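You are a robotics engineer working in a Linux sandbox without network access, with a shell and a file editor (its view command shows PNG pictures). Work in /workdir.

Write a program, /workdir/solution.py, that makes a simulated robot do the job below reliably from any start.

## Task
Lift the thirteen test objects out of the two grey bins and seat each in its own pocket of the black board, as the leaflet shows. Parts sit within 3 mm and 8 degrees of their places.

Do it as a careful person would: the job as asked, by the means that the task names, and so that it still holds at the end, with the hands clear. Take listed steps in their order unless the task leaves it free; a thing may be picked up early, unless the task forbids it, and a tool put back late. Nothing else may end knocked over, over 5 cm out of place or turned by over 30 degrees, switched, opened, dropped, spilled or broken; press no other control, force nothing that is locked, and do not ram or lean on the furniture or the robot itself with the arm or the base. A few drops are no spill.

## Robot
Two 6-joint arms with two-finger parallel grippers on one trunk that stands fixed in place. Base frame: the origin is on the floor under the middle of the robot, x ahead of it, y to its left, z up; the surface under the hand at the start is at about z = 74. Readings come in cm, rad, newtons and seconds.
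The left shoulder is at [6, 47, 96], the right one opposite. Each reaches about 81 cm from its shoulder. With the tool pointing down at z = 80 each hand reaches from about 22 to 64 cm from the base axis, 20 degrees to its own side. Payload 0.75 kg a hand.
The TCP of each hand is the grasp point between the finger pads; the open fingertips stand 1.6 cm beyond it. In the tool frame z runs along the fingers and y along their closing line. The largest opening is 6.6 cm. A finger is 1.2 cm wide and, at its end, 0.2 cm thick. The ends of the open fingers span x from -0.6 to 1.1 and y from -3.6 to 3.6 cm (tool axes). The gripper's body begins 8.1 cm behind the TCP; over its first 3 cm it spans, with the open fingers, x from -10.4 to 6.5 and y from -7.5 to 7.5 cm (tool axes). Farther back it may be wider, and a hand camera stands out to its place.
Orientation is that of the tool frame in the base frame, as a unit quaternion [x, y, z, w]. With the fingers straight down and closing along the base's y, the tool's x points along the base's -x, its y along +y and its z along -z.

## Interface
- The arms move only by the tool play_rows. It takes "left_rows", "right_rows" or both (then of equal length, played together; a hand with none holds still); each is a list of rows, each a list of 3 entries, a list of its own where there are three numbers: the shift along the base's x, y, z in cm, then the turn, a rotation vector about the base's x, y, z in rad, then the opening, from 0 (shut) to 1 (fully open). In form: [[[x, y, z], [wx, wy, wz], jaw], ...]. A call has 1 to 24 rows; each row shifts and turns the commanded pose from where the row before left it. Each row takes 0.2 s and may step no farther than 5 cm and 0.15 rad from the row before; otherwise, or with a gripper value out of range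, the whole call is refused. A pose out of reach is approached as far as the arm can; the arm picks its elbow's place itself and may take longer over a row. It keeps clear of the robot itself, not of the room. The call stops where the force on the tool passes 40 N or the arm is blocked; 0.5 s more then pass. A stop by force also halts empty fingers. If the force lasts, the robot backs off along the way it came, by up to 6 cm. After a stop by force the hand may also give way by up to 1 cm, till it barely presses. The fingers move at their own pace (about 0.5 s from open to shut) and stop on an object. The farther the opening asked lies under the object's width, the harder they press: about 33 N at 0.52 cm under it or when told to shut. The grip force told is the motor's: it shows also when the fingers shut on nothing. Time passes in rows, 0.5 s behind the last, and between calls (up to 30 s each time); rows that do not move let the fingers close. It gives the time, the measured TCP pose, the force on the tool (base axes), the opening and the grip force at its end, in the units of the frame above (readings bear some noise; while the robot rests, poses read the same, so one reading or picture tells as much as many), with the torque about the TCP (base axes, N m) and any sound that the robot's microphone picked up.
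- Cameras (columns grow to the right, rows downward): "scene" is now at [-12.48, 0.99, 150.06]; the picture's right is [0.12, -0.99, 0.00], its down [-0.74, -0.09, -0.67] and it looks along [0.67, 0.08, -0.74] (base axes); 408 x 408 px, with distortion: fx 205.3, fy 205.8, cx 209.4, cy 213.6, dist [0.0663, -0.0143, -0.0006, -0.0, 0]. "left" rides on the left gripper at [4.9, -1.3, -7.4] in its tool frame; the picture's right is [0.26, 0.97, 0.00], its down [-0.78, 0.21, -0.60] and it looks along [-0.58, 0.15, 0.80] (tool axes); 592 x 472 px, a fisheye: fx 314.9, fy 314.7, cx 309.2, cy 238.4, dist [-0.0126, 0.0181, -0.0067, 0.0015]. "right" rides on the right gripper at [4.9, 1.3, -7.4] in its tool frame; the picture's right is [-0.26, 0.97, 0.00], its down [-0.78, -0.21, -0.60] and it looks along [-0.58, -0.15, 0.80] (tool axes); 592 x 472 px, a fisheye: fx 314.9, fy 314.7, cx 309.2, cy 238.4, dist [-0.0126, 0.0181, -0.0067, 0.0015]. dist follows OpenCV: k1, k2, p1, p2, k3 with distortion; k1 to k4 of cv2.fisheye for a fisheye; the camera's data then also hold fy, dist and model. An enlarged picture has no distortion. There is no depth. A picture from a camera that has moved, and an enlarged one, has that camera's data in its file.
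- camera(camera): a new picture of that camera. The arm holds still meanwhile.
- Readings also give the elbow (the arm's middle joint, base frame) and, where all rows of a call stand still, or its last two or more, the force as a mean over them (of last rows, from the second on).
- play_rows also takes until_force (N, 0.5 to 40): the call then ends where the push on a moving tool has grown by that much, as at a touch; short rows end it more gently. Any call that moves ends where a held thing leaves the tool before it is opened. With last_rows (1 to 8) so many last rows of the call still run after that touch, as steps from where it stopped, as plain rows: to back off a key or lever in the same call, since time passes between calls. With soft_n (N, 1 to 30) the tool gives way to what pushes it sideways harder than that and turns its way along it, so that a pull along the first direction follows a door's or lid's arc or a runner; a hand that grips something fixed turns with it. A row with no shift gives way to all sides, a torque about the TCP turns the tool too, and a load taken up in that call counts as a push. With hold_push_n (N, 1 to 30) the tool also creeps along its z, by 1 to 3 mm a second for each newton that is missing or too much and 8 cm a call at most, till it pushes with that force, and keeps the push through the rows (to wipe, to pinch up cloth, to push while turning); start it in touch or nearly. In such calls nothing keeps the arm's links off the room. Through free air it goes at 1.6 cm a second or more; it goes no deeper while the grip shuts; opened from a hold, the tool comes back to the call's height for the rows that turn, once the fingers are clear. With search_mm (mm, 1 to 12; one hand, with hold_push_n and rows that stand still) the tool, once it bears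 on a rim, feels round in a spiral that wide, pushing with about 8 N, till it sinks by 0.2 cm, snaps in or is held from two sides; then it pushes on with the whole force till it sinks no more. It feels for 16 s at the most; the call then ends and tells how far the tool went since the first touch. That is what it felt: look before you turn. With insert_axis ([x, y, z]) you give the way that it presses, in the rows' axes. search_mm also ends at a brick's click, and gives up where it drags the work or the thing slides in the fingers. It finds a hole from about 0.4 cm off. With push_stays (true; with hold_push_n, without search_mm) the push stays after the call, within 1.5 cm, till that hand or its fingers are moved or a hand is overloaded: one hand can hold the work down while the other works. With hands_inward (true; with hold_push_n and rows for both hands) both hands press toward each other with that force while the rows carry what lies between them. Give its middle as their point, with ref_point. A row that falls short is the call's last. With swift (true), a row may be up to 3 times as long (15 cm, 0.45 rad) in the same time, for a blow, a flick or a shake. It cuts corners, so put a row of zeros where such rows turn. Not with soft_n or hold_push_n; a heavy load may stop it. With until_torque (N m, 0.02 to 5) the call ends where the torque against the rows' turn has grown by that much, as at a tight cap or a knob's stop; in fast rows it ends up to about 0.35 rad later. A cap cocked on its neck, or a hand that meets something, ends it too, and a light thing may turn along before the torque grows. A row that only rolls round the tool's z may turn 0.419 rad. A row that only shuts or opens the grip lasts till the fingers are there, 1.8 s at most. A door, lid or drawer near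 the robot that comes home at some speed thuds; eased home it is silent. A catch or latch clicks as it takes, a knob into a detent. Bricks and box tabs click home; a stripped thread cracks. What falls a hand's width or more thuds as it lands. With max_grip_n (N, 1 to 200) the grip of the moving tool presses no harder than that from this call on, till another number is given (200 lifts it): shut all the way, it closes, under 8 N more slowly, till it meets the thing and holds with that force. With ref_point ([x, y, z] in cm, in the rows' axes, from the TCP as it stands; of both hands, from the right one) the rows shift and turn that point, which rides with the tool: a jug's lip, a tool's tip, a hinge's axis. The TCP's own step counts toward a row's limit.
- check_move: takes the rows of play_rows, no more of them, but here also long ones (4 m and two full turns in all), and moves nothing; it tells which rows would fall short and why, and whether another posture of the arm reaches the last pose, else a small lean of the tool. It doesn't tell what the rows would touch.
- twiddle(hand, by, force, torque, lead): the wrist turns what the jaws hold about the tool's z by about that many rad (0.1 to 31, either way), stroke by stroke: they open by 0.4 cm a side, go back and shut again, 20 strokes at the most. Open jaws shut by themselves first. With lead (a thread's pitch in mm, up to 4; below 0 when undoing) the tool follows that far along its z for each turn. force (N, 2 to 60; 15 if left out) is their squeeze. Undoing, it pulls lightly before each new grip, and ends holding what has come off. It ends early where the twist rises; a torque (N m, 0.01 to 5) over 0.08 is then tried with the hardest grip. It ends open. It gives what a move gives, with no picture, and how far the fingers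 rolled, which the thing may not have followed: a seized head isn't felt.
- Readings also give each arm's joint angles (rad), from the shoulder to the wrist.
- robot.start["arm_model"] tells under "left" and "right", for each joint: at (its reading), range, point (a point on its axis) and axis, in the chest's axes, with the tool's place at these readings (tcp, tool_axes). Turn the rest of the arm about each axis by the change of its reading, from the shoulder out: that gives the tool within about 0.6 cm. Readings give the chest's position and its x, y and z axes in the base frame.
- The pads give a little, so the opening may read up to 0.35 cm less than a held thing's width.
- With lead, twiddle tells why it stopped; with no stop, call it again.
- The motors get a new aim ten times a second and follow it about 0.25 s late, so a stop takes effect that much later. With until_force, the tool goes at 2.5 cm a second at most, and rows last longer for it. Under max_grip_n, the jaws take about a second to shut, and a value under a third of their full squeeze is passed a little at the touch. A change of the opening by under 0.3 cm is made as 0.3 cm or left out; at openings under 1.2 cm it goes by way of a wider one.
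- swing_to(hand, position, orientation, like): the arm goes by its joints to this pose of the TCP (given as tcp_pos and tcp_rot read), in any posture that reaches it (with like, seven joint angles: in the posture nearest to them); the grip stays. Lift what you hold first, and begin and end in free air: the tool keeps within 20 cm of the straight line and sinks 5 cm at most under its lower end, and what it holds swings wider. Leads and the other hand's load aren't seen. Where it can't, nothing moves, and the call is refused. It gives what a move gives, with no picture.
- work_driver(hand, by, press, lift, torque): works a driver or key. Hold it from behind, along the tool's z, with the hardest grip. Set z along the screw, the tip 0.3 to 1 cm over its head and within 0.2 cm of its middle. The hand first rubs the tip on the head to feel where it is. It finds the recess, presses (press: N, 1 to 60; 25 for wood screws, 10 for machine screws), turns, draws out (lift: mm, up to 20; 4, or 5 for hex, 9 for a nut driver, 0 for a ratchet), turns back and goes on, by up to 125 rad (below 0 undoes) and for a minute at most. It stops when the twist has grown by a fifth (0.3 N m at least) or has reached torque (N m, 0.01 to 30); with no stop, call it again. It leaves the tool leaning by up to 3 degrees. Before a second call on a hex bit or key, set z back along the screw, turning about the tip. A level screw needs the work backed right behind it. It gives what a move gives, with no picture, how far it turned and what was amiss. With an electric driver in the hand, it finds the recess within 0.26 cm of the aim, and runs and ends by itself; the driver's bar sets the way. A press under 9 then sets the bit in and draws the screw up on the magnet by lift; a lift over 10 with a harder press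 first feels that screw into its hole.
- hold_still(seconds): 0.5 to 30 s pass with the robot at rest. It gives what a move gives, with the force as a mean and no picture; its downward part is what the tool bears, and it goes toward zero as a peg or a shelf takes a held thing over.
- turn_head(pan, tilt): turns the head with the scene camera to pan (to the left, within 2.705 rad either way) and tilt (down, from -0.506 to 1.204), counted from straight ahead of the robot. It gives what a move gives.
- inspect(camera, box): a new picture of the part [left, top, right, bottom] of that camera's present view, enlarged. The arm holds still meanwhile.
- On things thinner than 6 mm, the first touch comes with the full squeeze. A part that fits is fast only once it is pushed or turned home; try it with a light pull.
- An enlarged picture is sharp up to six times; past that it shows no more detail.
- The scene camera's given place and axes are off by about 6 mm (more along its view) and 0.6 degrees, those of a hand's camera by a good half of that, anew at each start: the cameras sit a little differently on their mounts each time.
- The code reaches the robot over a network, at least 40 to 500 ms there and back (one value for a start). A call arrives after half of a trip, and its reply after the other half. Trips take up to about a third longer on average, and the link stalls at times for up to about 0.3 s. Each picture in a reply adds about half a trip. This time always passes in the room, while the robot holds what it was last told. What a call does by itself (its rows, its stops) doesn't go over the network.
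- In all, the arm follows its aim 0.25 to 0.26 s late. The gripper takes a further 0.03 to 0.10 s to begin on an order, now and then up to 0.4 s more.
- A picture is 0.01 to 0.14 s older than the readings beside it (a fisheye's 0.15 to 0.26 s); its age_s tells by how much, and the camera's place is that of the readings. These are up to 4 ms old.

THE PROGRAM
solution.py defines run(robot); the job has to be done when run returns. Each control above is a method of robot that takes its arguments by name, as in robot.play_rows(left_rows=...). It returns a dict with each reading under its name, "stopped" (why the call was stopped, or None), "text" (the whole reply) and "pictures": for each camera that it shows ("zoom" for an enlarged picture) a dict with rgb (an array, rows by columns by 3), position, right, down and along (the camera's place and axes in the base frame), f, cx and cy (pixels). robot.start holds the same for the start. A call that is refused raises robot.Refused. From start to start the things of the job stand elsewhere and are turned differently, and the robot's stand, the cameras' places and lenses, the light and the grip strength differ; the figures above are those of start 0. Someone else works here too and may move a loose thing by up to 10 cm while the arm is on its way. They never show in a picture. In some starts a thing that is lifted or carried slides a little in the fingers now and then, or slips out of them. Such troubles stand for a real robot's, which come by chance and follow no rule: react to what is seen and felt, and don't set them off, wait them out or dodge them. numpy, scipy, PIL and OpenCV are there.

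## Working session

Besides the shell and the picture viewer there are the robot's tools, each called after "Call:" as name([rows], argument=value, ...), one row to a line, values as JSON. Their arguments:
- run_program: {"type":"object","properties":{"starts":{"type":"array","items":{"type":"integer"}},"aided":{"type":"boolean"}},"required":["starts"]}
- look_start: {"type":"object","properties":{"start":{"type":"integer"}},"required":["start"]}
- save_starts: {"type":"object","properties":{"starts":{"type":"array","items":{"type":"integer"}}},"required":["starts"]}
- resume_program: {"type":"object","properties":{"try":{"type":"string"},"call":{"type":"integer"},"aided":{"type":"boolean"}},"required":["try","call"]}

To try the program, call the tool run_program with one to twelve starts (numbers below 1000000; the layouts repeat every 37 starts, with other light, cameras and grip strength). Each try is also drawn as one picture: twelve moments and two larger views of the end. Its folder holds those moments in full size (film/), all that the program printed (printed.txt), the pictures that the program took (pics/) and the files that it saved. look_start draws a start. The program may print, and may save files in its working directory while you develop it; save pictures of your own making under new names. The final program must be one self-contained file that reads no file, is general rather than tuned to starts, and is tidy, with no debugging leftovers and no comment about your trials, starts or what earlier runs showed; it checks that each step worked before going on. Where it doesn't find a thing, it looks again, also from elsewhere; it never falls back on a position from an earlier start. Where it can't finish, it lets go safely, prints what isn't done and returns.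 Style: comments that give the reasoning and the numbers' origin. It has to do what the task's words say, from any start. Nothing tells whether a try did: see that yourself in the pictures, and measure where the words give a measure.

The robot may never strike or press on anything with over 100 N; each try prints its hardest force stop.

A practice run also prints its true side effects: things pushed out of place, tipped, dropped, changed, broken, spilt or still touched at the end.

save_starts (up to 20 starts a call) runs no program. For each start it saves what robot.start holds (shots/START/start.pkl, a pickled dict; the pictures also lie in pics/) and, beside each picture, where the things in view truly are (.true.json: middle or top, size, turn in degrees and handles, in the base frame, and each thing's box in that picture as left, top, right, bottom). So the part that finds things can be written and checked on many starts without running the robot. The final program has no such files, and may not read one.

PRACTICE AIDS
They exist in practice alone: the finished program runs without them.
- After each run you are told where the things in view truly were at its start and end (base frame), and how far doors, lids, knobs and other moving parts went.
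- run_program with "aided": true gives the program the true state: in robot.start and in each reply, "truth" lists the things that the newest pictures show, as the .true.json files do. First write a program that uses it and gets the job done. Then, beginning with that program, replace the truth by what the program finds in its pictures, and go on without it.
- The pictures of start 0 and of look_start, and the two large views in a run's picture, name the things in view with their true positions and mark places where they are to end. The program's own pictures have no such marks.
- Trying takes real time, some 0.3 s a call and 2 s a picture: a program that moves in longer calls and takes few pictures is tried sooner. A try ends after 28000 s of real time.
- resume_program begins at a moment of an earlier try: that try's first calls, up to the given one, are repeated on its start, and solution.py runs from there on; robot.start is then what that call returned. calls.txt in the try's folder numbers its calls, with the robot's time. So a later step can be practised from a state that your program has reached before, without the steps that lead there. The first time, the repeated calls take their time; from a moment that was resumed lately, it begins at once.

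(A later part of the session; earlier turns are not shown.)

```bash
cd /workdir; ls -la . src dev runs shots
```

```text
.:
total 40
drwxr-xr-x  8 agent agent 4096 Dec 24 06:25 .
drwxr-xr-x 22 root  root  4096 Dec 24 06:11 ..
drwxr-xr-x  3 agent agent 4096 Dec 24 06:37 dev
drwxr-xr-x  2 agent agent 4096 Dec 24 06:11 pics
drwxr-xr-x 14 agent agent 4096 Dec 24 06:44 runs
drwxr-xr-x 14 agent agent 4096 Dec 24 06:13 shots
-rw-r--r--  1 agent agent  744 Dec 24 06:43 solution.py
drwxr-xr-x  3 agent agent 4096 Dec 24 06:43 src
drwxr-xr-x  3 agent agent 4096 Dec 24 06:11 start0

dev:
total 102640
drwxr-xr-x 3 agent agent     4096 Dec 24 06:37 .
drwxr-xr-x 8 agent agent     4096 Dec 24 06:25 ..
drwxr-xr-x 2 agent agent     4096 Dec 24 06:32 __pycache__
-rw-r--r-- 1 agent agent   728126 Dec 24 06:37 a.png
-rw-r--r-- 1 agent agent   818659 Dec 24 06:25 b.png
-rw-r--r-- 1 agent agent     2358 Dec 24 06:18 base.py
-rw-r--r-- 1 agent agent 98523702 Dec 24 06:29 bins0.pkl
-rw-r--r-- 1 agent agent    68318 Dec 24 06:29 board0.pkl
-rw-r--r-- 1 agent agent     1594 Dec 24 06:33 f1.py
-rw-r--r-- 1 agent agent     3143 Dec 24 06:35 f2.py
-rw-r--r-- 1 agent agent     2710 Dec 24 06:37 finger.pkl
-rw-r--r-- 1 agent agent     1276 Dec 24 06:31 k1.py
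-rw-r--r-- 1 agent agent     1038 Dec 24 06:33 k2.py
-rw-r--r-- 1 agent agent     4650 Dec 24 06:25 lib0.py
-rw-r--r-- 1 agent agent     1646 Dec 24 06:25 m1.py
-rw-r--r-- 1 agent agent     5416 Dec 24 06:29 m2.py
-rw-r--r-- 1 agent agent     2846 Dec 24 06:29 m3.py
-rw-r--r-- 1 agent agent     3170 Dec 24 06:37 m4.py
-rw-r--r-- 1 agent agent  2198659 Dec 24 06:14 rights.png
-rw-r--r-- 1 agent agent      278 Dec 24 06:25 scene0.pkl
-rw-r--r-- 1 agent agent  2688892 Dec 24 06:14 scenes.png

runs:
total 56
drwxr-xr-x 14 agent agent 4096 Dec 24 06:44 .
drwxr-xr-x  8 agent agent 4096 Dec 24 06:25 ..
drwxr-xr-x  3 agent agent 4096 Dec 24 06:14 002_start1
drwxr-xr-x  4 agent agent 4096 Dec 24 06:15 003_start0
drwxr-xr-x  4 agent agent 4096 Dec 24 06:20 004_start0
drwxr-xr-x  4 agent agent 4096 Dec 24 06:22 005_start0
drwxr-xr-x  4 agent agent 4096 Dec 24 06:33 006_start0
drwxr-xr-x  4 agent agent 4096 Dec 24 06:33 006_start1
drwxr-xr-x  4 agent agent 4096 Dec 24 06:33 006_start2
drwxr-xr-x  4 agent agent 4096 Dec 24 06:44 007_start1
drwxr-xr-x  4 agent agent 4096 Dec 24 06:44 007_start2
drwxr-xr-x  4 agent agent 4096 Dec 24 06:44 007_start3
drwxr-xr-x  4 agent agent 4096 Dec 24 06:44 007_start6
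drwxr-xr-x  4 agent agent 4096 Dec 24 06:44 007_start7

shots:
total 56
drwxr-xr-x 14 agent agent 4096 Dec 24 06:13 .
drwxr-xr-x  8 agent agent 4096 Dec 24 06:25 ..
drwxr-xr-x  3 agent agent 4096 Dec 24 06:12 0
drwxr-xr-x  3 agent agent 4096 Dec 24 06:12 1
drwxr-xr-x  3 agent agent 4096 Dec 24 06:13 10
drwxr-xr-x  3 agent agent 4096 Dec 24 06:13 11
drwxr-xr-x  3 agent agent 4096 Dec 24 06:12 2
drwxr-xr-x  3 agent agent 4096 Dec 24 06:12 3
drwxr-xr-x  3 agent agent 4096 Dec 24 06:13 4
drwxr-xr-x  3 agent agent 4096 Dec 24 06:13 5
drwxr-xr-x  3 agent agent 4096 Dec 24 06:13 6
drwxr-xr-x  3 agent agent 4096 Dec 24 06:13 7
drwxr-xr-x  3 agent agent 4096 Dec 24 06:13 8
drwxr-xr-x  3 agent agent 4096 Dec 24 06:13 9

src:
total 40
drwxr-xr-x 3 agent agent  4096 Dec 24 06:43 .
drwxr-xr-x 8 agent agent  4096 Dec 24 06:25 ..
drwxr-xr-x 2 agent agent  4096 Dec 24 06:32 __pycache__
-rw-r--r-- 1 agent agent  5014 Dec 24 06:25 p1_geometry.py
-rw-r--r-- 1 agent agent 19831 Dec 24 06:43 p2_models.py
```

```bash
cd /workdir; cat src/p1_geometry.py
```

```text
import itertools

import cv2
import numpy as np
from scipy.spatial import ConvexHull
from scipy.spatial.transform import Rotation

# ----------------------------------------------------------------------------------------------
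# Geometry. Lengths are in cm, poses are 4 x 4 matrices.
# ----------------------------------------------------------------------------------------------

UP = np.array([0.0, 0.0, 1.0])
DEG = np.pi / 180


def unit(v):
    return v / np.maximum(np.linalg.norm(v, axis=-1, keepdims=True), 1e-12)


def turn(rotvec):
    return cv2.Rodrigues(np.asarray(rotvec, float))[0]


def rotvec_of(R):
    return Rotation.from_matrix(R[..., :3, :3]).as_rotvec()


def pose(R=np.eye(3), t=(0, 0, 0)):
    T = np.eye(4)
    T[:3, :3], T[:3, 3] = R, t
    return T


def flat_pose(x, y, z, yaw):
    return pose(turn(UP * yaw), (x, y, z))


def inverse(T):
    return pose(T[:3, :3].T, -T[:3, :3].T @ T[:3, 3])


def moved(T, points):
    return points @ T[:3, :3].T + T[:3, 3]


def shifted(T, shift):
    return pose(T[:3, :3], T[:3, 3] + shift)


def nudged(T, step):
    """T shifted by step[:3] and turned about its own origin by the rotation vector step[3:]."""
    return pose(turn(step[3:]) @ T[:3, :3], T[:3, 3] + step[:3])


def gap(T, base):
    """The step for which nudged(base, step) is T."""
    return np.r_[T[:3, 3] - base[:3, 3], rotvec_of(T[:3, :3] @ base[:3, :3].T)]


def ring(a, b=None, n=48, span=2 * np.pi):
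    angle = np.linspace(0, span, n, endpoint=span < 6)
    return np.c_[a * np.cos(angle), (a if b is None else b) * np.sin(angle)]


def rectangle(w, h, y=0.0):
    return np.array([[w, h], [-w, h], [-w, -h], [w, -h]]) / 2 + [0, y]


def at_height(outline, z):
    return np.c_[outline, np.full(len(outline), z)]


def side_normals(outline):
    """Outward normals of the sides of an anticlockwise outline; side i starts at corner i."""
    along = unit(np.roll(outline, -1, 0) - outline)
    return np.c_[along[:, 1], -along[:, 0]]


def grown(outline, by):
    after = side_normals(outline)
    before = np.roll(after, 1, 0)
    return outline + by * (after + before) / (1 + (after * before).sum(1))[:, None]


def inside(outline, points):
    a, b = outline, np.roll(outline, -1, 0)
    x, y = points[:, :1], points[:, 1:2]
    crosses = (a[:, 1] > y) != (b[:, 1] > y)
    slope = (b[:, 0] - a[:, 0]) / np.where(a[:, 1] == b[:, 1], 1, b[:, 1] - a[:, 1])
    return (crosses & (x < a[:, 0] + (y - a[:, 1]) * slope)).sum(1) % 2 == 1


def along_lines(starts, ends, step):
    """Points about `step` apart on straight lines, their directions and the line each is on."""
    length = np.linalg.norm(ends - starts, axis=1)
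    total = np.r_[0, np.cumsum(length)]
    count = max(int(total[-1] / step), 1)
    s = (np.arange(count) + 0.5) * total[-1] / count
    line = np.searchsorted(total, s) - 1
    direction = unit(ends - starts)[line]
    return starts[line] + direction * (s - total[line])[:, None], direction, line


def along_loop(outline, z, step):
    corners = at_height(outline, z)
    return along_lines(corners, np.roll(corners, -1, 0), step)


class Convex:
    """A convex lump, kept as its face planes: it hides things and is kept clear of."""

    def __init__(self, corners, planes=None):
        self.corners = np.asarray(corners, float)
        if planes is None:
            hull = ConvexHull(self.corners)
            self.corners = self.corners[hull.vertices]
            planes = np.unique(hull.equations.round(5), axis=0)
        self.planes = planes
        self.centre = (self.corners.min(0) + self.corners.max(0)) / 2
        self.radius = np.linalg.norm(self.corners - self.centre, axis=1).max()

    def at(self, T):
        normals = self.planes[:, :3] @ T[:3, :3].T
        return Convex(moved(T, self.corners), np.c_[normals, self.planes[:, 3] - normals @ T[:3, 3]])

    def distance(self, points):
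        """Distance to the farthest face plane: exact beside a face, too small beside an edge."""
        return (points @ self.planes[:, :3].T + self.planes[:, 3]).max(-1)

    def hides(self, eye, points, margin):
        """Which lines of sight from eye to points pass through the lump grown by margin."""
        sight, to_centre = points - eye, self.centre - eye
        share = np.clip(sight @ to_centre / (sight * sight).sum(1), 0, 1)
        near = np.linalg.norm(sight * share[:, None] - to_centre, axis=1) < self.radius + max(margin, 0) * 2
        if near.any():
            height = self.planes[:, :3] @ eye + self.planes[:, 3] - margin
            rate = sight[near] @ self.planes[:, :3].T
            meet = -height / np.where(np.abs(rate) < 1e-9, 1e-9, rate)
            enter = np.where(rate < 0, meet, 0).max(1)
            leave = np.where(rate >= 0, meet, 1).min(1)
            near[near] = enter < np.minimum(leave, 1)
        return near


def hidden(lumps, eye, points, margin):
    result = np.zeros(len(points), bool)
    for lump in lumps:
        result |= lump.hides(eye, points, margin)
    return result
```

```bash
cd /workdir; cat src/p2_models.py
```

```text
# ----------------------------------------------------------------------------------------------
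# The kit. Its dimensions were measured by fitting these models to enlarged pictures. Only shapes
# are given here: where anything stands is always taken from the pictures.
# ----------------------------------------------------------------------------------------------

TABLE_Z = 74.0
BEVEL = 0.05  # the parts' edges are broken by this much, which shrinks their outlines

# An edge sample carries a key: the way log(RGB) changes from outside to inside. As a difference
# of logarithms it doesn't depend on exposure or colour cast. The zero key takes any change.
ANY, DARKER, LIGHTER = np.zeros(3), -np.ones(3) / 3 ** 0.5, np.ones(3) / 3 ** 0.5


def chroma(rgb):
    logs = np.log(np.asarray(rgb, np.float32) + 12)  # 12 keeps the grain of black from growing
    return logs - logs.mean(-1, keepdims=True)


def edge_samples(eye, points, directions, outward, keys, keep=True):
    """Rows of point, direction and key; the direction is such that direction x sight is outward."""
    sign = np.sign((np.cross(directions, points - eye) * outward).sum(1, keepdims=True) + 1e-12)
    rows = np.c_[points, directions * sign, np.broadcast_to(keys, points.shape)]
    return rows[np.broadcast_to(keep, len(rows))]


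class Solid:
    """A test object, in a frame at half its height with z up as it sits in its pocket.

    downs: the directions that can point down when it lies on something flat.
    pinches: (closing axis, middle of the two contacts, width, cost) of the ways to grip it.
    """

    axial = False  # looks the same at any turn about z

    def __init__(self, name, rgb, outline, height, lumps, downs, pinches):
        self.name, self.outline, self.height, self.lumps = name, outline, height, lumps
        self.chroma = chroma(rgb)
        self.coloured = np.linalg.norm(self.chroma) > 0.2
        self.key = unit(self.chroma) if self.coloured else ANY
        self.hull = Convex(np.vstack([lump.corners for lump in lumps]))
        self.downs = [-UP] + [unit(np.array(d, float)) for d in downs]
        self.pinches = [(unit(np.array(a, float)), np.array(m, float), w, c) for a, m, w, c in pinches]
        self.twins = self.find_twins()

    def find_twins(self):
        """The turns after which the solid looks the same."""
        spins = [turn(UP * a) for a in np.arange(0, 360, 30) * DEG]
        tips = [turn(np.array(v) * 90 * DEG) for v in
                ((0, 0, 0), (2, 0, 0), (1, 0, 0), (-1, 0, 0), (0, 1, 0), (0, -1, 0))]
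        corners = self.hull.corners
        return [R for R in (s @ t for t in tips for s in spins[:1 if self.axial else None])
                if np.abs(self.hull.distance(corners @ R.T)).max() < 0.03]

    def like(self, T, other):
        """Of the poses that look the same as T, the one least turned from `other`."""
        options = [T[:3, :3] @ twin for twin in self.twins]
        if self.axial:
            spins = [R.T @ other[:3, :3] for R in options]
            options = [R @ turn(UP * np.arctan2(s[1, 0] - s[0, 1], s[0, 0] + s[1, 1]))
                       for R, s in zip(options, spins)]
        return pose(max(options, key=lambda R: np.trace(R.T @ other[:3, :3])), T[:3, 3])

    def resting(self, down, x, y, floor, yaw):
        """The pose on a level floor with the direction `down` pointing down."""
        tip = Rotation.align_vectors([-UP], [down])[0].as_matrix()
        return pose(turn(UP * yaw) @ tip, (x, y, floor + (self.hull.corners @ down).max()))

    def yaws(self, down, step):
        """The turns about the vertical that give different looks, about `step` apart."""
        if self.axial and abs(down[2]) > 0.9:
            return np.zeros(1)
        order = sum(twin @ down @ down > 0.99 for twin in self.twins)
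        order = len(self.twins) if self.axial else order
        return np.linspace(0, 2 * np.pi / order, int(np.ceil(2 * np.pi / order / step)), endpoint=False)

    def edges(self, eye, step):
        rows = self.raw_edges(eye, step)
        if len(self.lumps) > 1:
            rows = rows[~hidden(self.lumps, eye, rows[:, :3], -0.08)]
            # An outline seen against the solid itself shows no change of colour.
            beside = rows[:, :3] + 0.15 * unit(np.cross(rows[:, 3:6], rows[:, :3] - eye))
            rows[hidden(self.lumps, eye, beside + 8 * unit(beside - eye), 0), 6:] = ANY
        return rows

    def creases(self, eye, points, directions, a, b, sharp=True):
        """Samples of the visible edges between faces with the normals a and b."""
        sight = eye - points
        sees_a, sees_b = (sight * a).sum(1) > 0, (sight * b).sum(1) > 0
        rim = sees_a != sees_b
        # A broken edge shows as an outline where its bevel meets the face that is seen more steeply.
        flatter = np.where((np.abs((sight * a).sum(1)) < np.abs((sight * b).sum(1)))[:, None], a, b)
        inward = -unit(a + b - flatter * ((a + b) * flatter).sum(1, keepdims=True))
        points = points + BEVEL * inward * (rim & sharp)[:, None]
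        return edge_samples(eye, points, directions, a + b, self.key * rim[:, None],
                            rim | (sharp & sees_a))


class Prism(Solid):
    def __init__(self, name, rgb, outline, height, downs, pinches, pieces=None):
        lumps = [Convex(np.vstack([at_height(p, height / 2), at_height(p, -height / 2)]))
                 for p in pieces or [outline[::1 + len(outline) // 24]]]
        super().__init__(name, rgb, outline, height, lumps, downs, pinches)

    def raw_edges(self, eye, step):
        sides, half = at_height(side_normals(self.outline), 0), self.height / 2
        rows = []
        for end in (1, -1):
            points, directions, side = along_loop(self.outline, end * half, step)
            rows.append(self.creases(eye, points, directions, sides[side], np.tile(end * UP, (len(side), 1))))
        before = np.roll(sides, 1, 0)
        sharp = (sides * before).sum(1) < 0.9
        sight = eye - at_height(self.outline, 0)
        shown = sharp | (((sight * sides).sum(1) > 0) != ((sight * before).sum(1) > 0))
        if shown.any():
            corners = self.outline[shown]
            points, directions, i = along_lines(at_height(corners, -half), at_height(corners, half), step)
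            rows.append(self.creases(eye, points, directions, sides[shown][i], before[shown][i], sharp[shown][i]))
        return np.vstack(rows)


class Turned(Solid):
    """A lathe-turned solid. Its profile runs from foot to top as (radius, height above the foot)."""

    axial = True

    def __init__(self, name, rgb, profile, cuts, pinches):
        height = profile[-1][1]
        self.profile = np.array(profile, float) - [0, height / 2]
        lumps = [Convex(np.vstack([at_height(ring(r, n=16), z) for r, z in self.profile[a:b + 1]]))
                 for a, b in zip([0] + cuts, cuts + [len(profile)])]
        super().__init__(name, rgb, ring(self.profile[:, 0].max()), height, lumps, [(1, 0, 0)], pinches)

    def raw_edges(self, eye, step):
        slopes = np.vstack([[0, -1], side_normals(self.profile)[:-1], [0, 1]])
        rows = []

        def swept(radial, z, angle):
            return np.c_[radial * np.cos(angle), radial * np.sin(angle), z + 0 * angle]

        for (r, z), a, b in zip(self.profile, slopes[:-1], slopes[1:]):
            angle = np.linspace(0, 2 * np.pi, int(2 * np.pi * r / step) + 1, endpoint=False)
            points, sight = swept(r, z, angle), eye - swept(r, z, angle)
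            na, nb = swept(*a, angle), swept(*b, angle)
            sees_a, sees_b = (sight * na).sum(1) > 0, (sight * nb).sum(1) > 0
            rim = (sees_a != sees_b) & (a[0] * b[1] - a[1] * b[0] > 0)
            rows.append(edge_samples(eye, points, swept(1, 0, angle + np.pi / 2), na + nb, self.key * rim[:, None],
                                     rim | (sees_a & sees_b & (abs(b[1]) > 0.9 or abs(a[1]) > 0.9) & (a @ b < 0.8))))
        # The sides' outlines lie where the surface's normal is square to the line of sight.
        points, along, i = along_lines(at_height(self.profile[:-1], 0), at_height(self.profile[1:], 0), step)
        r, z, nr, nz = points[:, 0], points[:, 1], slopes[i + 1, 0], slopes[i + 1, 1]
        cosine = (r - nz * (eye[2] - z) / np.maximum(nr, 1e-6)) / max(np.hypot(eye[0], eye[1]), 1e-6)
        for side in (1, -1):
            angle = np.arctan2(eye[1], eye[0]) + side * np.arccos(np.clip(cosine, -1, 1))
            rows.append(edge_samples(eye, swept(r, z, angle), swept(along[:, 0], along[:, 1], angle),
                                     swept(nr, nz, angle), self.key, np.abs(cosine) < 1))
        return np.vstack(rows)


class Ball(Solid):
    axial = True

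    def __init__(self, name, rgb, radius):
        self.radius = radius
        shell = np.vstack([at_height(ring(radius * np.cos(a), n=12), radius * np.sin(a))
                           for a in np.linspace(-88, 88, 9) * DEG])
        super().__init__(name, rgb, ring(radius), 2 * radius, [Convex(shell)], [],
                         [((0, 1, 0), (0, 0, 0), 2 * radius, 0)])

    def like(self, T, other):
        return pose(other[:3, :3], T[:3, 3])

    def raw_edges(self, eye, step):
        share = self.radius / np.linalg.norm(eye)
        across = np.linalg.svd(eye[None])[2][1:]
        outward = ring(1, n=int(2 * np.pi * self.radius / step)) @ across
        points = eye * share ** 2 + outward * self.radius * np.sqrt(1 - share ** 2)
        return edge_samples(eye, points, np.cross(unit(eye), outward), outward, self.key)


def block_pinches(height, *ways):
    """Pinches across an upright block at (angle, x, y, width, cost), and one from end to end.

    The pads take it 0.9 cm under its top, which keeps the fingertips off the board as it is
    seated, or at half height, which suits a block that has to be stood up again."""
    return [((np.cos(a * DEG), np.sin(a * DEG), 0), (x, y, z), w, cost + extra)
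            for a, x, y, w, cost in ways for z, extra in ((height / 2 - 0.9, 0), (0, 1))]


def box(name, rgb, length, width, height):
    downs = [(1, 0, 0), (0, 1, 0)] if length != width else []
    pinches = block_pinches(height, (0, 0, 0, length, 0.3 * (length > width)), (90, 0, 0, width, 0))
    return Prism(name, rgb, rectangle(length, width), height, downs, pinches + [(UP, (0, 0, 0), height, 0)])


def make_solids():
    arm = np.array([[2.2, -0.8], [2.2, 0.8], [0.8, 0.8]])
    cross = np.vstack([arm @ turn(UP * k * np.pi / 2)[:2, :2].T for k in range(4)])
    tee = np.array([[2.2, 0], [2.2, 1.6], [-2.2, 1.6], [-2.2, 0], [-0.8, 0], [-0.8, -1.6], [0.8, -1.6], [0.8, 0]])
    triangle = ring(2.6, n=3) @ turn(UP * np.pi / 2)[:2, :2].T
    half_round = ring(2.3, n=17, span=np.pi) - [0, 1.0]
    return [
        Prism("oval block", (48, 150, 140), ring(2.4, 1.4), 3.0, [(0, 1, 0)],
              block_pinches(3.0, (90, 0, 0, 2.8, 0), (0, 0, 0, 4.8, 1.5)) + [(UP, (0, 0, 0), 3.0, 0)]),
        Prism("triangle block", (62, 145, 75), triangle, 3.2, [(0, -1, 0)],
              block_pinches(3.2, (90, 0, 0.65, 3.9, 0)) + [(UP, (0, 0, 0), 3.2, 0)]),
        Turned("small skittle", (190, 188, 180),
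               [(1.25, 0), (1.35, 0.1), (1.35, 3.0), (1.15, 3.7), (0.62, 4.45), (0.62, 4.7),
                (0.9, 5.3), (0.88, 5.85), (0.55, 6.4)], [4, 5], [((0, 1, 0), (0, 0, -0.8), 2.7, 0)]),
        Prism("cross block", (195, 165, 45), cross, 3.2, [(1, 0, 0), (1, 1, 0)],
              block_pinches(3.2, (0, 0, 0, 4.4, 0)) + [(UP, (0, 0, 0), 3.2, 0)],
              [rectangle(4.4, 1.6), rectangle(1.6, 4.4)]),
        box("test bar", (130, 85, 58), 4.8, 2.1, 3.0),
        Ball("wooden ball", (205, 100, 75), 2.1),
        Prism("t-shaped block", (110, 65, 140), tee, 3.2, [(0, 1, 0), (0, -1, 0), (1, 0, 0), (1.6, -1.4, 0)],
              block_pinches(3.2, (0, 0, 0.8, 4.4, 0), (90, 0, 0, 3.2, 0)) + [(UP, (0, 0.5, 0), 3.2, 0)],
              [rectangle(4.4, 1.6, 0.8), rectangle(1.6, 3.2)]),
        Turned("wooden spool", (180, 145, 95),
               [(1.55, 0), (1.7, 0.15), (1.7, 1.3), (1.0, 1.6), (1.0, 2.8), (1.7, 3.1), (1.7, 4.25), (1.55, 4.4)],
               [3, 4], [((0, 1, 0), (0, 0, 1.5), 3.4, 0), (UP, (0, 0, 0), 4.4, 0)]),
        box("test cube", (175, 50, 42), 3.2, 3.2, 3.2),
        box("rubber slab", (105, 107, 112), 5.0, 1.4, 2.8),
        Prism("hexagon block", (52, 85, 160), ring(2.0, n=6), 3.4, [(0, 1, 0)],
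              block_pinches(3.4, (90, 0, 0, 3.46, 0), (0, 0, 0, 4.0, 2)) + [(UP, (0, 0, 0), 3.4, 0)]),
        Prism("half-round block", (200, 125, 140), half_round, 3.2, [(0, -1, 0), (0, 1, 0)],
              block_pinches(3.2, (90, 0, 0.15, 2.3, 0), (0, 0, -0.8, 4.6, 3)) + [(UP, (0, 0, 0), 3.2, 0)]),
        Turned("steel cylinder", (125, 125, 125), [(0.88, 0), (1.0, 0.12), (1.0, 4.68), (0.88, 4.8)], [],
               [((0, 1, 0), (0, 0, 1.0), 2.0, 0), ((0, 1, 0), (0, 0, 0), 2.0, 0.5)]),
    ]


SOLIDS = make_solids()  # in the leaflet's order: far row, middle row, near row, each from the right


class Board:
    """The black board, in a frame in the middle of its top: x to the robot's right, y away from it."""

    name = "board"
    TOP_Z, DEPTH, PLAY, CHAMFER, PITCH = 75.8, 1.17, 0.075, 0.15, 7.0
    RGB = (58, 60, 64)

    def __init__(self):
        self.outline = rectangle(35, 21)
        self.lumps = [Convex(np.vstack([at_height(self.outline, z) for z in (0, TABLE_Z - self.TOP_Z)]))]
        places = [(x * self.PITCH, y * self.PITCH) for y, count in ((1, 4), (0, 5), (-1, 4))
                  for x in (count - 1) / 2 - np.arange(count)]
        self.places = dict(zip(SOLIDS, np.array(places)))
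        # The ball's pocket is narrower than the ball, which only dips into it.
        self.pockets = {s: grown(s.outline, -0.1 if isinstance(s, Ball) else self.PLAY) + place
                        for s, place in self.places.items()}
        self.filled = set()

    def seat(self, solid):
        return pose(t=(*self.places[solid], solid.height / 2 - self.DEPTH))

    def edges(self, eye, step):
        points, directions, side = along_loop(self.outline, 0, 2 * step)
        outward = at_height(side_normals(self.outline)[side], 0)
        points[((eye - points) * outward).sum(1) > 0, 2] = TABLE_Z - self.TOP_Z  # a near side shows its foot
        rows = [edge_samples(eye, points, directions, outward, DARKER)]
        for solid, wall in self.pockets.items():
            if solid in self.filled:
                continue
            floor_key = solid.key if solid.coloured else LIGHTER
            mouth, normals = grown(wall, self.CHAMFER), at_height(side_normals(wall), 0)

            def seen_through(outline, z, p):
                return inside(outline, p + (eye - p) * ((z - p[:, 2]) / (eye[2] - p[:, 2]))[:, None])

            for outline, z in ((mouth, 0), (wall, -self.CHAMFER), (wall, -self.DEPTH)):
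                points, directions, side = along_loop(outline, z, step)
                lean = ((eye - points) * normals[side]).sum(1) / (eye[2] - z)
                # Over the near rim the coloured floor shows, or else the dark far wall.
                over_floor = seen_through(wall, -self.DEPTH, points)
                keys = np.where(((lean > 0) & over_floor | (z == -self.DEPTH))[:, None], floor_key, DARKER)
                if z == 0:  # seen flatter than 45 degrees, the chamfer hides itself
                    keep = lean > 1
                elif z == -self.CHAMFER:
                    keep = seen_through(mouth, 0, points) & (np.abs(lean) > 0.1)
                else:
                    keep = seen_through(mouth, 0, points) & seen_through(wall, -self.CHAMFER, points) & (lean < -0.1)
                rows.append(edge_samples(eye, points, directions, normals[side], keys, keep))
        return np.vstack(rows)


class Bin:
    """A grey bin with sloping walls, in a frame in the middle of its floor, with the board's axes."""

    name = "bin"
    FLOOR_Z, DEPTH, WALL, OFFSET = 74.4, 4.02, 0.28, 33.5

    def __init__(self):
        self.floor, self.rim = rectangle(23.86, 24.84), rectangle(27.96, 28.9)
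        loops = [at_height(self.floor, 0), at_height(grown(self.floor, 0.1), TABLE_Z - self.FLOOR_Z),
                 at_height(self.rim, self.DEPTH), at_height(grown(self.rim, -self.WALL), self.DEPTH)]
        self.lumps = [Convex(np.vstack([loop[[i - 1, i]] for loop in loops])) for i in range(4)]

    def edges(self, eye, step):
        # The rim's top is a light stripe: lighter than the walls inside it, and it stands out
        # against the table by its cooler colour.
        points, directions, side = along_loop(self.rim, self.DEPTH, 2 * step)
        outward = at_height(side_normals(self.rim)[side], 0)
        cooler = unit(np.array([-0.5, -0.3, 0.8]))
        return np.vstack([edge_samples(eye, points, directions, outward, cooler),
                          edge_samples(eye, points - self.WALL * outward, directions, outward, DARKER)])


class Gripper:
    """The hand in the tool frame. A finger is a wedge whose tip is 1 cm wide and 0.17 cm thick."""

    name = "fingers"
    FULL, TIP_Z = 6.6, 1.72
    PAD = np.array([0.3, 0, 1.0])  # the point between the pads that is put on a pinch
    # Cuts across a finger: z, the span in x, and the span outward from the pad.
    CUTS = np.array([(TIP_Z, -0.17, 0.83, 0.0, 0.17), (-3.6, -2.0, 1.9, 0.49, 2.5), (-4.6, -2.7, 2.65, 0.58, 2.75),
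                     (-5.4, -2.7, 2.65, 0.65, 2.75), (-6.0, -2.0, 2.0, 0.7, 2.75), (-7.6, -2.0, 2.0, 0.7, 2.75)])

    def __init__(self, side):
        self.width = self.FULL
        self.finger = np.array([[(x0, y0, z), (x1, y0, z), (x1, y1, z), (x0, y1, z)] for z, x0, x1, y0, y1 in self.CUTS])
        self.pieces = [(sign, Convex(self.finger[a:b].reshape(-1, 3) * [1, sign, 1]))
                       for sign in (1, -1) for a, b in ((0, 2), (1, 6))]
        # Boxes (x, y, z spans) round the rail, the hand camera, and the bracket on the far side.
        camera_y = -1.3 * side
        boxes = [((-2.6, 2.6), (-7.5, 7.5), (-10, -7.3)), ((3.9, 6.6), (camera_y - 1.3, camera_y + 1.3), (-8.9, -6.5)),
                 ((-11.2, 3.2), (-2.5, 2.5), (-13.5, -8.6))]
        self.body = np.vstack([self.skin(np.array([[(x[0], y[0], h), (x[1], y[0], h), (x[1], y[1], h), (x[0], y[1], h)]
                                                   for h in z]), 1.2) for x, y, z in boxes])
        self.finger_skin = np.vstack([self.skin(self.finger[:2], 0.5), self.skin(self.finger[1:], 1.0)])

    @staticmethod
    def skin(cuts, step):
        """Points about `step` apart round a stack of four-cornered cuts."""
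        points = []
        for a, b in zip(cuts[:-1], cuts[1:]):
            for share in np.linspace(0, 1, int(abs(b[0, 2] - a[0, 2]) / step) + 2):
                loop = a + (b - a) * share
                points += [loop, along_lines(loop, np.roll(loop, -1, 0), 1.6 * step)[0]]
        return np.vstack(points)

    def points(self, width):
        finger = self.finger_skin + [0, width / 2, 0]
        return np.vstack([finger, finger * [1, -1, 1], self.body])

    @property
    def lumps(self):
        return [piece.at(pose(t=(0, sign * self.width / 2, 0))) for sign, piece in self.pieces]

    def edges(self, eye, step):
        """The three lines that outline each open finger's end in the hand camera."""
        tip, root = self.finger[0], self.finger[1]
        points, directions, line = along_lines(np.array([tip[2], tip[1], tip[0]]),
                                               np.array([tip[2] + 0.65 * (root[2] - tip[2]), tip[0], root[0]]), step)
        outward = np.array([(1, 1, 0), (0, -1, 1), (-1, -1, 0)])[line]
        return np.vstack([edge_samples(eye, (points + [0, self.width / 2, 0]) * mirror, directions * mirror,
                                       outward * mirror, DARKER) for mirror in ([1, 1, 1], [1, -1, 1])])
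```

```bash
cd /workdir; cat dev/base.py dev/lib0.py dev/k1.py; cat solution.py
```

```text
import numpy as np, pickle
from scipy.spatial.transform import Rotation as Rot
def ori(az,tilt,roll=0):
    az,tilt,roll=np.radians([az,tilt,roll])
    z=np.array([np.sin(tilt)*np.cos(az),np.sin(tilt)*np.sin(az),-np.cos(tilt)]); y=np.array([-np.sin(az),np.cos(az),0])
    return np.c_[np.cross(y,z),y,z]@Rot.from_rotvec([0,0,roll]).as_matrix()
class Dev:
    def __init__(s,robot):
        s.r=robot; s.LOG=[('start',robot.start)]; s.last=robot.start
        s.cmd={h:(np.array(s.last[h+'_tcp_pos']),Rot.from_quat(s.last[h+'_tcp_rot']).as_matrix()) for h in('left','right')}
        s.jaw={'left':1.,'right':1.}
    def pose(s,h): return np.array(s.last[h+'_tcp_pos']),Rot.from_quat(s.last[h+'_tcp_rot']).as_matrix()
    def rep(s,h,tag=''):
        p,R=s.pose(h); pc,Rc=s.cmd[h]
        print(tag,h,'t',s.last['time'],'cmd',pc.round(2),'err',(p-pc).round(2),'rot',np.degrees(Rot.from_matrix(R@Rc.T).as_rotvec()).round(2),'F',s.last[h+'_force'],'w',s.last[h+'_width'],s.last['stopped'],[k for k in s.last if 'reach' in k])
    def go(s,h,p,R=None,jaw=None,step=3,still=0,**kw):
        p0,R0=s.cmd[h]; R=R0 if R is None else R; p=np.array(p,float)
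        if jaw is not None: s.jaw[h]=jaw
        w=Rot.from_matrix(R@R0.T).as_rotvec()
        n=int(max(1,np.ceil(np.linalg.norm(p-p0)/step),np.ceil(np.linalg.norm(w)/0.12)))
        rows=[[list((p-p0)/n),list(w/n),s.jaw[h]]]*n+[[[0,0,0],[0,0,0],s.jaw[h]]]*still
        for i in range(0,len(rows),24):
            s.last=s.r.play_rows(**{h+'_rows':rows[i:i+24]},**kw)
        s.cmd[h]=(p,R); s.LOG.append(('move',dict(s.last,cmd=(h,p,R)))); s.rep(h,'go')
    def hold(s,t):
        s.last=s.r.hold_still(seconds=t); s.LOG.append(('hold',s.last))
    def cam(s,c,tag='cam'):
        r=s.r.camera(camera=c); s.LOG.append((tag,dict(r,state=s.last,cam=c))); return r['pictures'][c]
    def zoom(s,c,box,tag='zoom'):
        r=s.r.inspect(camera=c,box=[int(b) for b in box]); s.LOG.append((tag,dict(r,state=s.last,cam=c))); return r['pictures']['zoom']
    def szoom(s,P,half=34,tag='zoom'):
        c=s.r.start['pictures']['scene']; d=np.array(P)-c['position']; z=d@c['along']; x,y=d@c['right']/z,d@c['down']/z
        k=1+c['dist'][0]*(x*x+y*y); u,v=c['f']*x*k+c['cx'],c['fy']*y*k+c['cy']
        return s.zoom('scene',[u-half,v-half,u+half,v+half],tag)
    def save(s): pickle.dump(s.LOG,open('log.pkl','wb'))
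import sys,pickle; sys.path.insert(0,'/workdir/src')
from p1_geometry import *
from scipy.optimize import least_squares
class Cam:
    def __init__(s,pic):
        s.rgb=pic['rgb']; s.model=pic.get('model','pinhole'); s.f=np.array([pic['f'],pic.get('fy',pic['f'])]); s.c=np.array([pic['cx'],pic['cy']]); s.dist=pic.get('dist')
        U,_,V=np.linalg.svd(np.c_[pic['right'],pic['down'],pic['along']]); s.T=pose(U@V,pic['position']); s.T0=s.T.copy()
        s.img=cv2.GaussianBlur(s.rgb.astype(np.float32),(0,0),0.8)
    def px(s,P,T=None):
        Q=moved(inverse(s.T if T is None else T),P)
        if s.model=='fisheye':
            r=np.hypot(Q[:,0],Q[:,1])+1e-12; th=np.arctan2(r,Q[:,2]); k=s.dist; t2=th*th
            xy=Q[:,:2]*(th*(1+t2*(k[0]+t2*(k[1]+t2*(k[2]+t2*k[3]))))/r)[:,None]
        else:
            xy=Q[:,:2]/np.maximum(Q[:,2:],1e-3)
        return xy*s.f+s.c
    def ray(s,uv):
        xy=(np.atleast_2d(uv).astype(float)-s.c)/s.f
        if s.model=='fisheye':
            rd=np.linalg.norm(xy,axis=1)+1e-12; th=rd.copy(); k=s.dist
            for _ in range(8): t2=th*th; th=rd/(1+t2*(k[0]+t2*(k[1]+t2*(k[2]+t2*k[3]))))
            d=np.c_[xy*(np.sin(th)/rd)[:,None],np.cos(th)]
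        else: d=unit(np.c_[xy,np.ones(len(xy))])
        return d@s.T[:3,:3].T
    def onz(s,uv,z):
        d=s.ray(uv); o=s.T[:3,3]; return o+d*((z-o[2])/d[:,2])[:,None]
    def match(s,P,Tn,W,thr=0.03):
        uv=s.px(P); t=unit(s.px(P+0.01*Tn)-uv); n=np.c_[t[:,1],-t[:,0]]
        k=np.arange(-W-1,W+2.)
        prof=0
        for o in(-1,0,1):
            g=(uv[:,None]+n[:,None]*k[None,:,None]+o*t[:,None]).astype(np.float32)
            prof=prof+cv2.remap(s.img,g[...,0],g[...,1],cv2.INTER_LINEAR,borderMode=cv2.BORDER_REPLICATE)/3
        G=np.linalg.norm(prof[:,2:]-prof[:,:-2],axis=2)/(prof.mean((1,2))[:,None]+20)
        pk=(G[:,1:-1]>=G[:,2:])&(G[:,1:-1]>G[:,:-2]); kk=k[2:-2]
        sc=np.where(pk,G[:,1:-1],0)*np.exp(-0.5*(kk/(0.6*W))**2)
        i=sc.argmax(1); r=np.arange(len(i)); a,b,c=G[r,i],G[r,i+1],G[r,i+2]
        off=kk[i]+np.clip(0.5*(a-c)/np.minimum(a-2*b+c,-1e-9),-.5,.5)
        h,w=s.rgb.shape[:2]
        ok=(sc.max(1)>thr)&(uv[:,0]>3)&(uv[:,1]>3)&(uv[:,0]<w-4)&(uv[:,1]<h-4)
        return uv+n*off[:,None],n,ok
def pics(run,tags):
    L=pickle.load(open(f'/workdir/runs/{run}/log.pkl','rb'))
    out=[]
    for t,r in L:
        if t.split(' ')[0] in tags:
            c=Cam(list(r['pictures'].values())[0]); c.state=r['state']; c.name=r['cam']; c.tag=t; out.append(c)
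    return out,{t['name']:t for t in L[0][1]['truth']},L[0][1]
def draw(c,sets,scale=2,gamma=0.7):
    im=cv2.resize((255*(c.rgb/255.)**gamma).astype(np.uint8),None,fx=scale,fy=scale,interpolation=cv2.INTER_CUBIC)
    for uv,col in sets:
        for u,v in (uv+0.5)*scale-0.5:
            if 0<=u<im.shape[1]-1 and 0<=v<im.shape[0]-1: im[int(round(v)),int(round(u))]=col
    return im
def save(name,ims,cols):
    h=max(i.shape[0] for i in ims); w=max(i.shape[1] for i in ims)
    ims=[np.pad(i,((0,h-i.shape[0]),(0,w-i.shape[1]),(0,0))) for i in ims]
    while len(ims)%cols: ims.append(np.zeros_like(ims[0]))
    cv2.imwrite('/workdir/dev/'+name,np.vstack([np.hstack(ims[i:i+cols]) for i in range(0,len(ims),cols)])[:,:,::-1])
def outlines(a=0.75,tb=1.4,ts=1.4):
    cross=np.array([[2.2,a],[a,a],[a,2.2],[-a,2.2],[-a,a],[-2.2,a],[-2.2,-a],[-a,-a],[-a,-2.2],[a,-2.2],[a,-a],[2.2,-a]])
    s=ts/2; y=1.6-tb
    T=np.array([[2.2,1.6],[-2.2,1.6],[-2.2,y],[-s,y],[-s,-1.6],[s,-1.6],[s,y],[2.2,y]])
    tri=2.6*np.c_[np.cos(np.radians([90,210,330])),np.sin(np.radians([90,210,330]))]
    return {'cross block':cross,'small skittle':ring(1.35),'triangle block':tri,'oval block':ring(2.4,1.4),'test cube':rectangle(3.2,3.2),'wooden spool':ring(1.7),'t-shaped block':T,'wooden ball':ring(2.1),'test bar':rectangle(4.8,2.1),'steel cylinder':ring(1.0),'half-round block':ring(2.3,n=25,span=np.pi)-[0,1.15],'hexagon block':ring(2.0,n=6),'rubber slab':rectangle(5,1.4)}
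def prism_edges(o,h,eye,step=0.15):
    n=side_normals(o); front=((eye[:2]-o)*n).sum(1)>0
    out=[]
    for z,vis in((h/2,eye[2]>h/2),(-h/2,eye[2]<-h/2)):
        P,T,l=along_loop(o,z,step); k=front[l]|vis; out.append((P[k],T[k]))
    sharp=(n*np.roll(n,1,0)).sum(1)<0.9; fb=np.roll(front,1)
    v=np.where(sharp,front|fb,front!=fb)
    P,T,l=along_lines(at_height(o[v],-h/2),at_height(o[v],h/2),step); out.append((P,T))
    P=np.vstack([a for a,b in out]);T=np.vstack([b for a,b in out])
    Q=P+0.15*unit(eye-P); hid=np.zeros(len(P),bool)
    for d in np.arange(0.15,4,0.15):
        Q=P+d*unit(eye-P); hid|=inside(grown(o,-0.02),Q)&(np.abs(Q[:,2])<h/2)
    return P[~hid],T[~hid]
from lib0 import *
np.set_printoptions(linewidth=200,suppress=True,precision=3)
def geom(m):
    P=np.array(m['point']); print(np.linalg.norm(P[3]-P[1]),np.linalg.norm(P[5]-P[3]),np.linalg.norm(np.array(m['tcp'])-P[5]))
def fk(q,side,L=(30.594,30.0,19.97),off=0.1974):
    s=1 if side=='right' else -1
    R=turn([0,0,s*q[0]]); p=np.array([6,-47*s,96.])
    R=R@turn([0,q[1],0]); p=p+R@[5.955,0,30.0]
    R=R@turn([0,q[2]-np.pi/2,0]); p=p+R@[30,0,0]
    R=R@turn([s*q[3],0,0])@turn([0,q[4],0])@turn([s*q[5],0,0]); p=p+R@[19.97,0,0]
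    return pose(R@np.array([[0,0,1],[0,1,0],[-1,0,0]]),p)
if __name__=='__main__':
  for run in('004_start0','005_start0'):
    L=pickle.load(open(f'/workdir/runs/{run}/log.pkl','rb'))
    geom(L[0][1]['arm_model']['left'])
    prev={}
    for t,r in L:
        if t=='hold' or t=='move':
            if t=='move': h,p,R=r['cmd']
            q=np.delete(r[h+'_joint angles'],2); T=pose(Rotation.from_quat(r[h+'_tcp_rot']).as_matrix(),r[h+'_tcp_pos'])
            e=gap(T,fk(q,h))
            qc=least_squares(lambda x:gap(fk(x,h),pose(R,p))*[1,1,1,20,20,20],q).x
            dq=q-prev.get(h,q); prev[h]=q
            if run[2]=='4': print(h[0],'fk',e[:3].round(2),'| cmd-q',((qc-q)*1000).round().astype(int),'dq',(dq*1000).round().astype(int))
import sys,time; sys.path.insert(0,'/workdir/dev')
from base import *
def run(robot):
    d=Dev(robot)
    try:
        d.last=robot.turn_head(pan=0,tilt=0.85)
        rows={}
        for h,s in(('left',1),('right',-1)):
            rows[h+'_rows']=[[list((np.array([24,54*s,102])-d.cmd[h][0])/14),[0,0,0],1]]*14
        d.last=robot.play_rows(**rows)
        c=d.cam('scene','wide'); d.r.start['pictures']['scene']=c
        d.cam('left','park'); d.cam('right','park')
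        d.szoom((55,0,76),int(c['f']*0.4),'mid')
        T=robot.start['truth']; y0=np.mean([np.mean([t['centre'][1] for t in T if t['centre'][1]*s>0]) for s in(1,-1)])
        for y in (0,34,-34): d.szoom((55,y+y0,76),int(max(34,c['f']*0.2)),'scene')
    finally: d.save()
```

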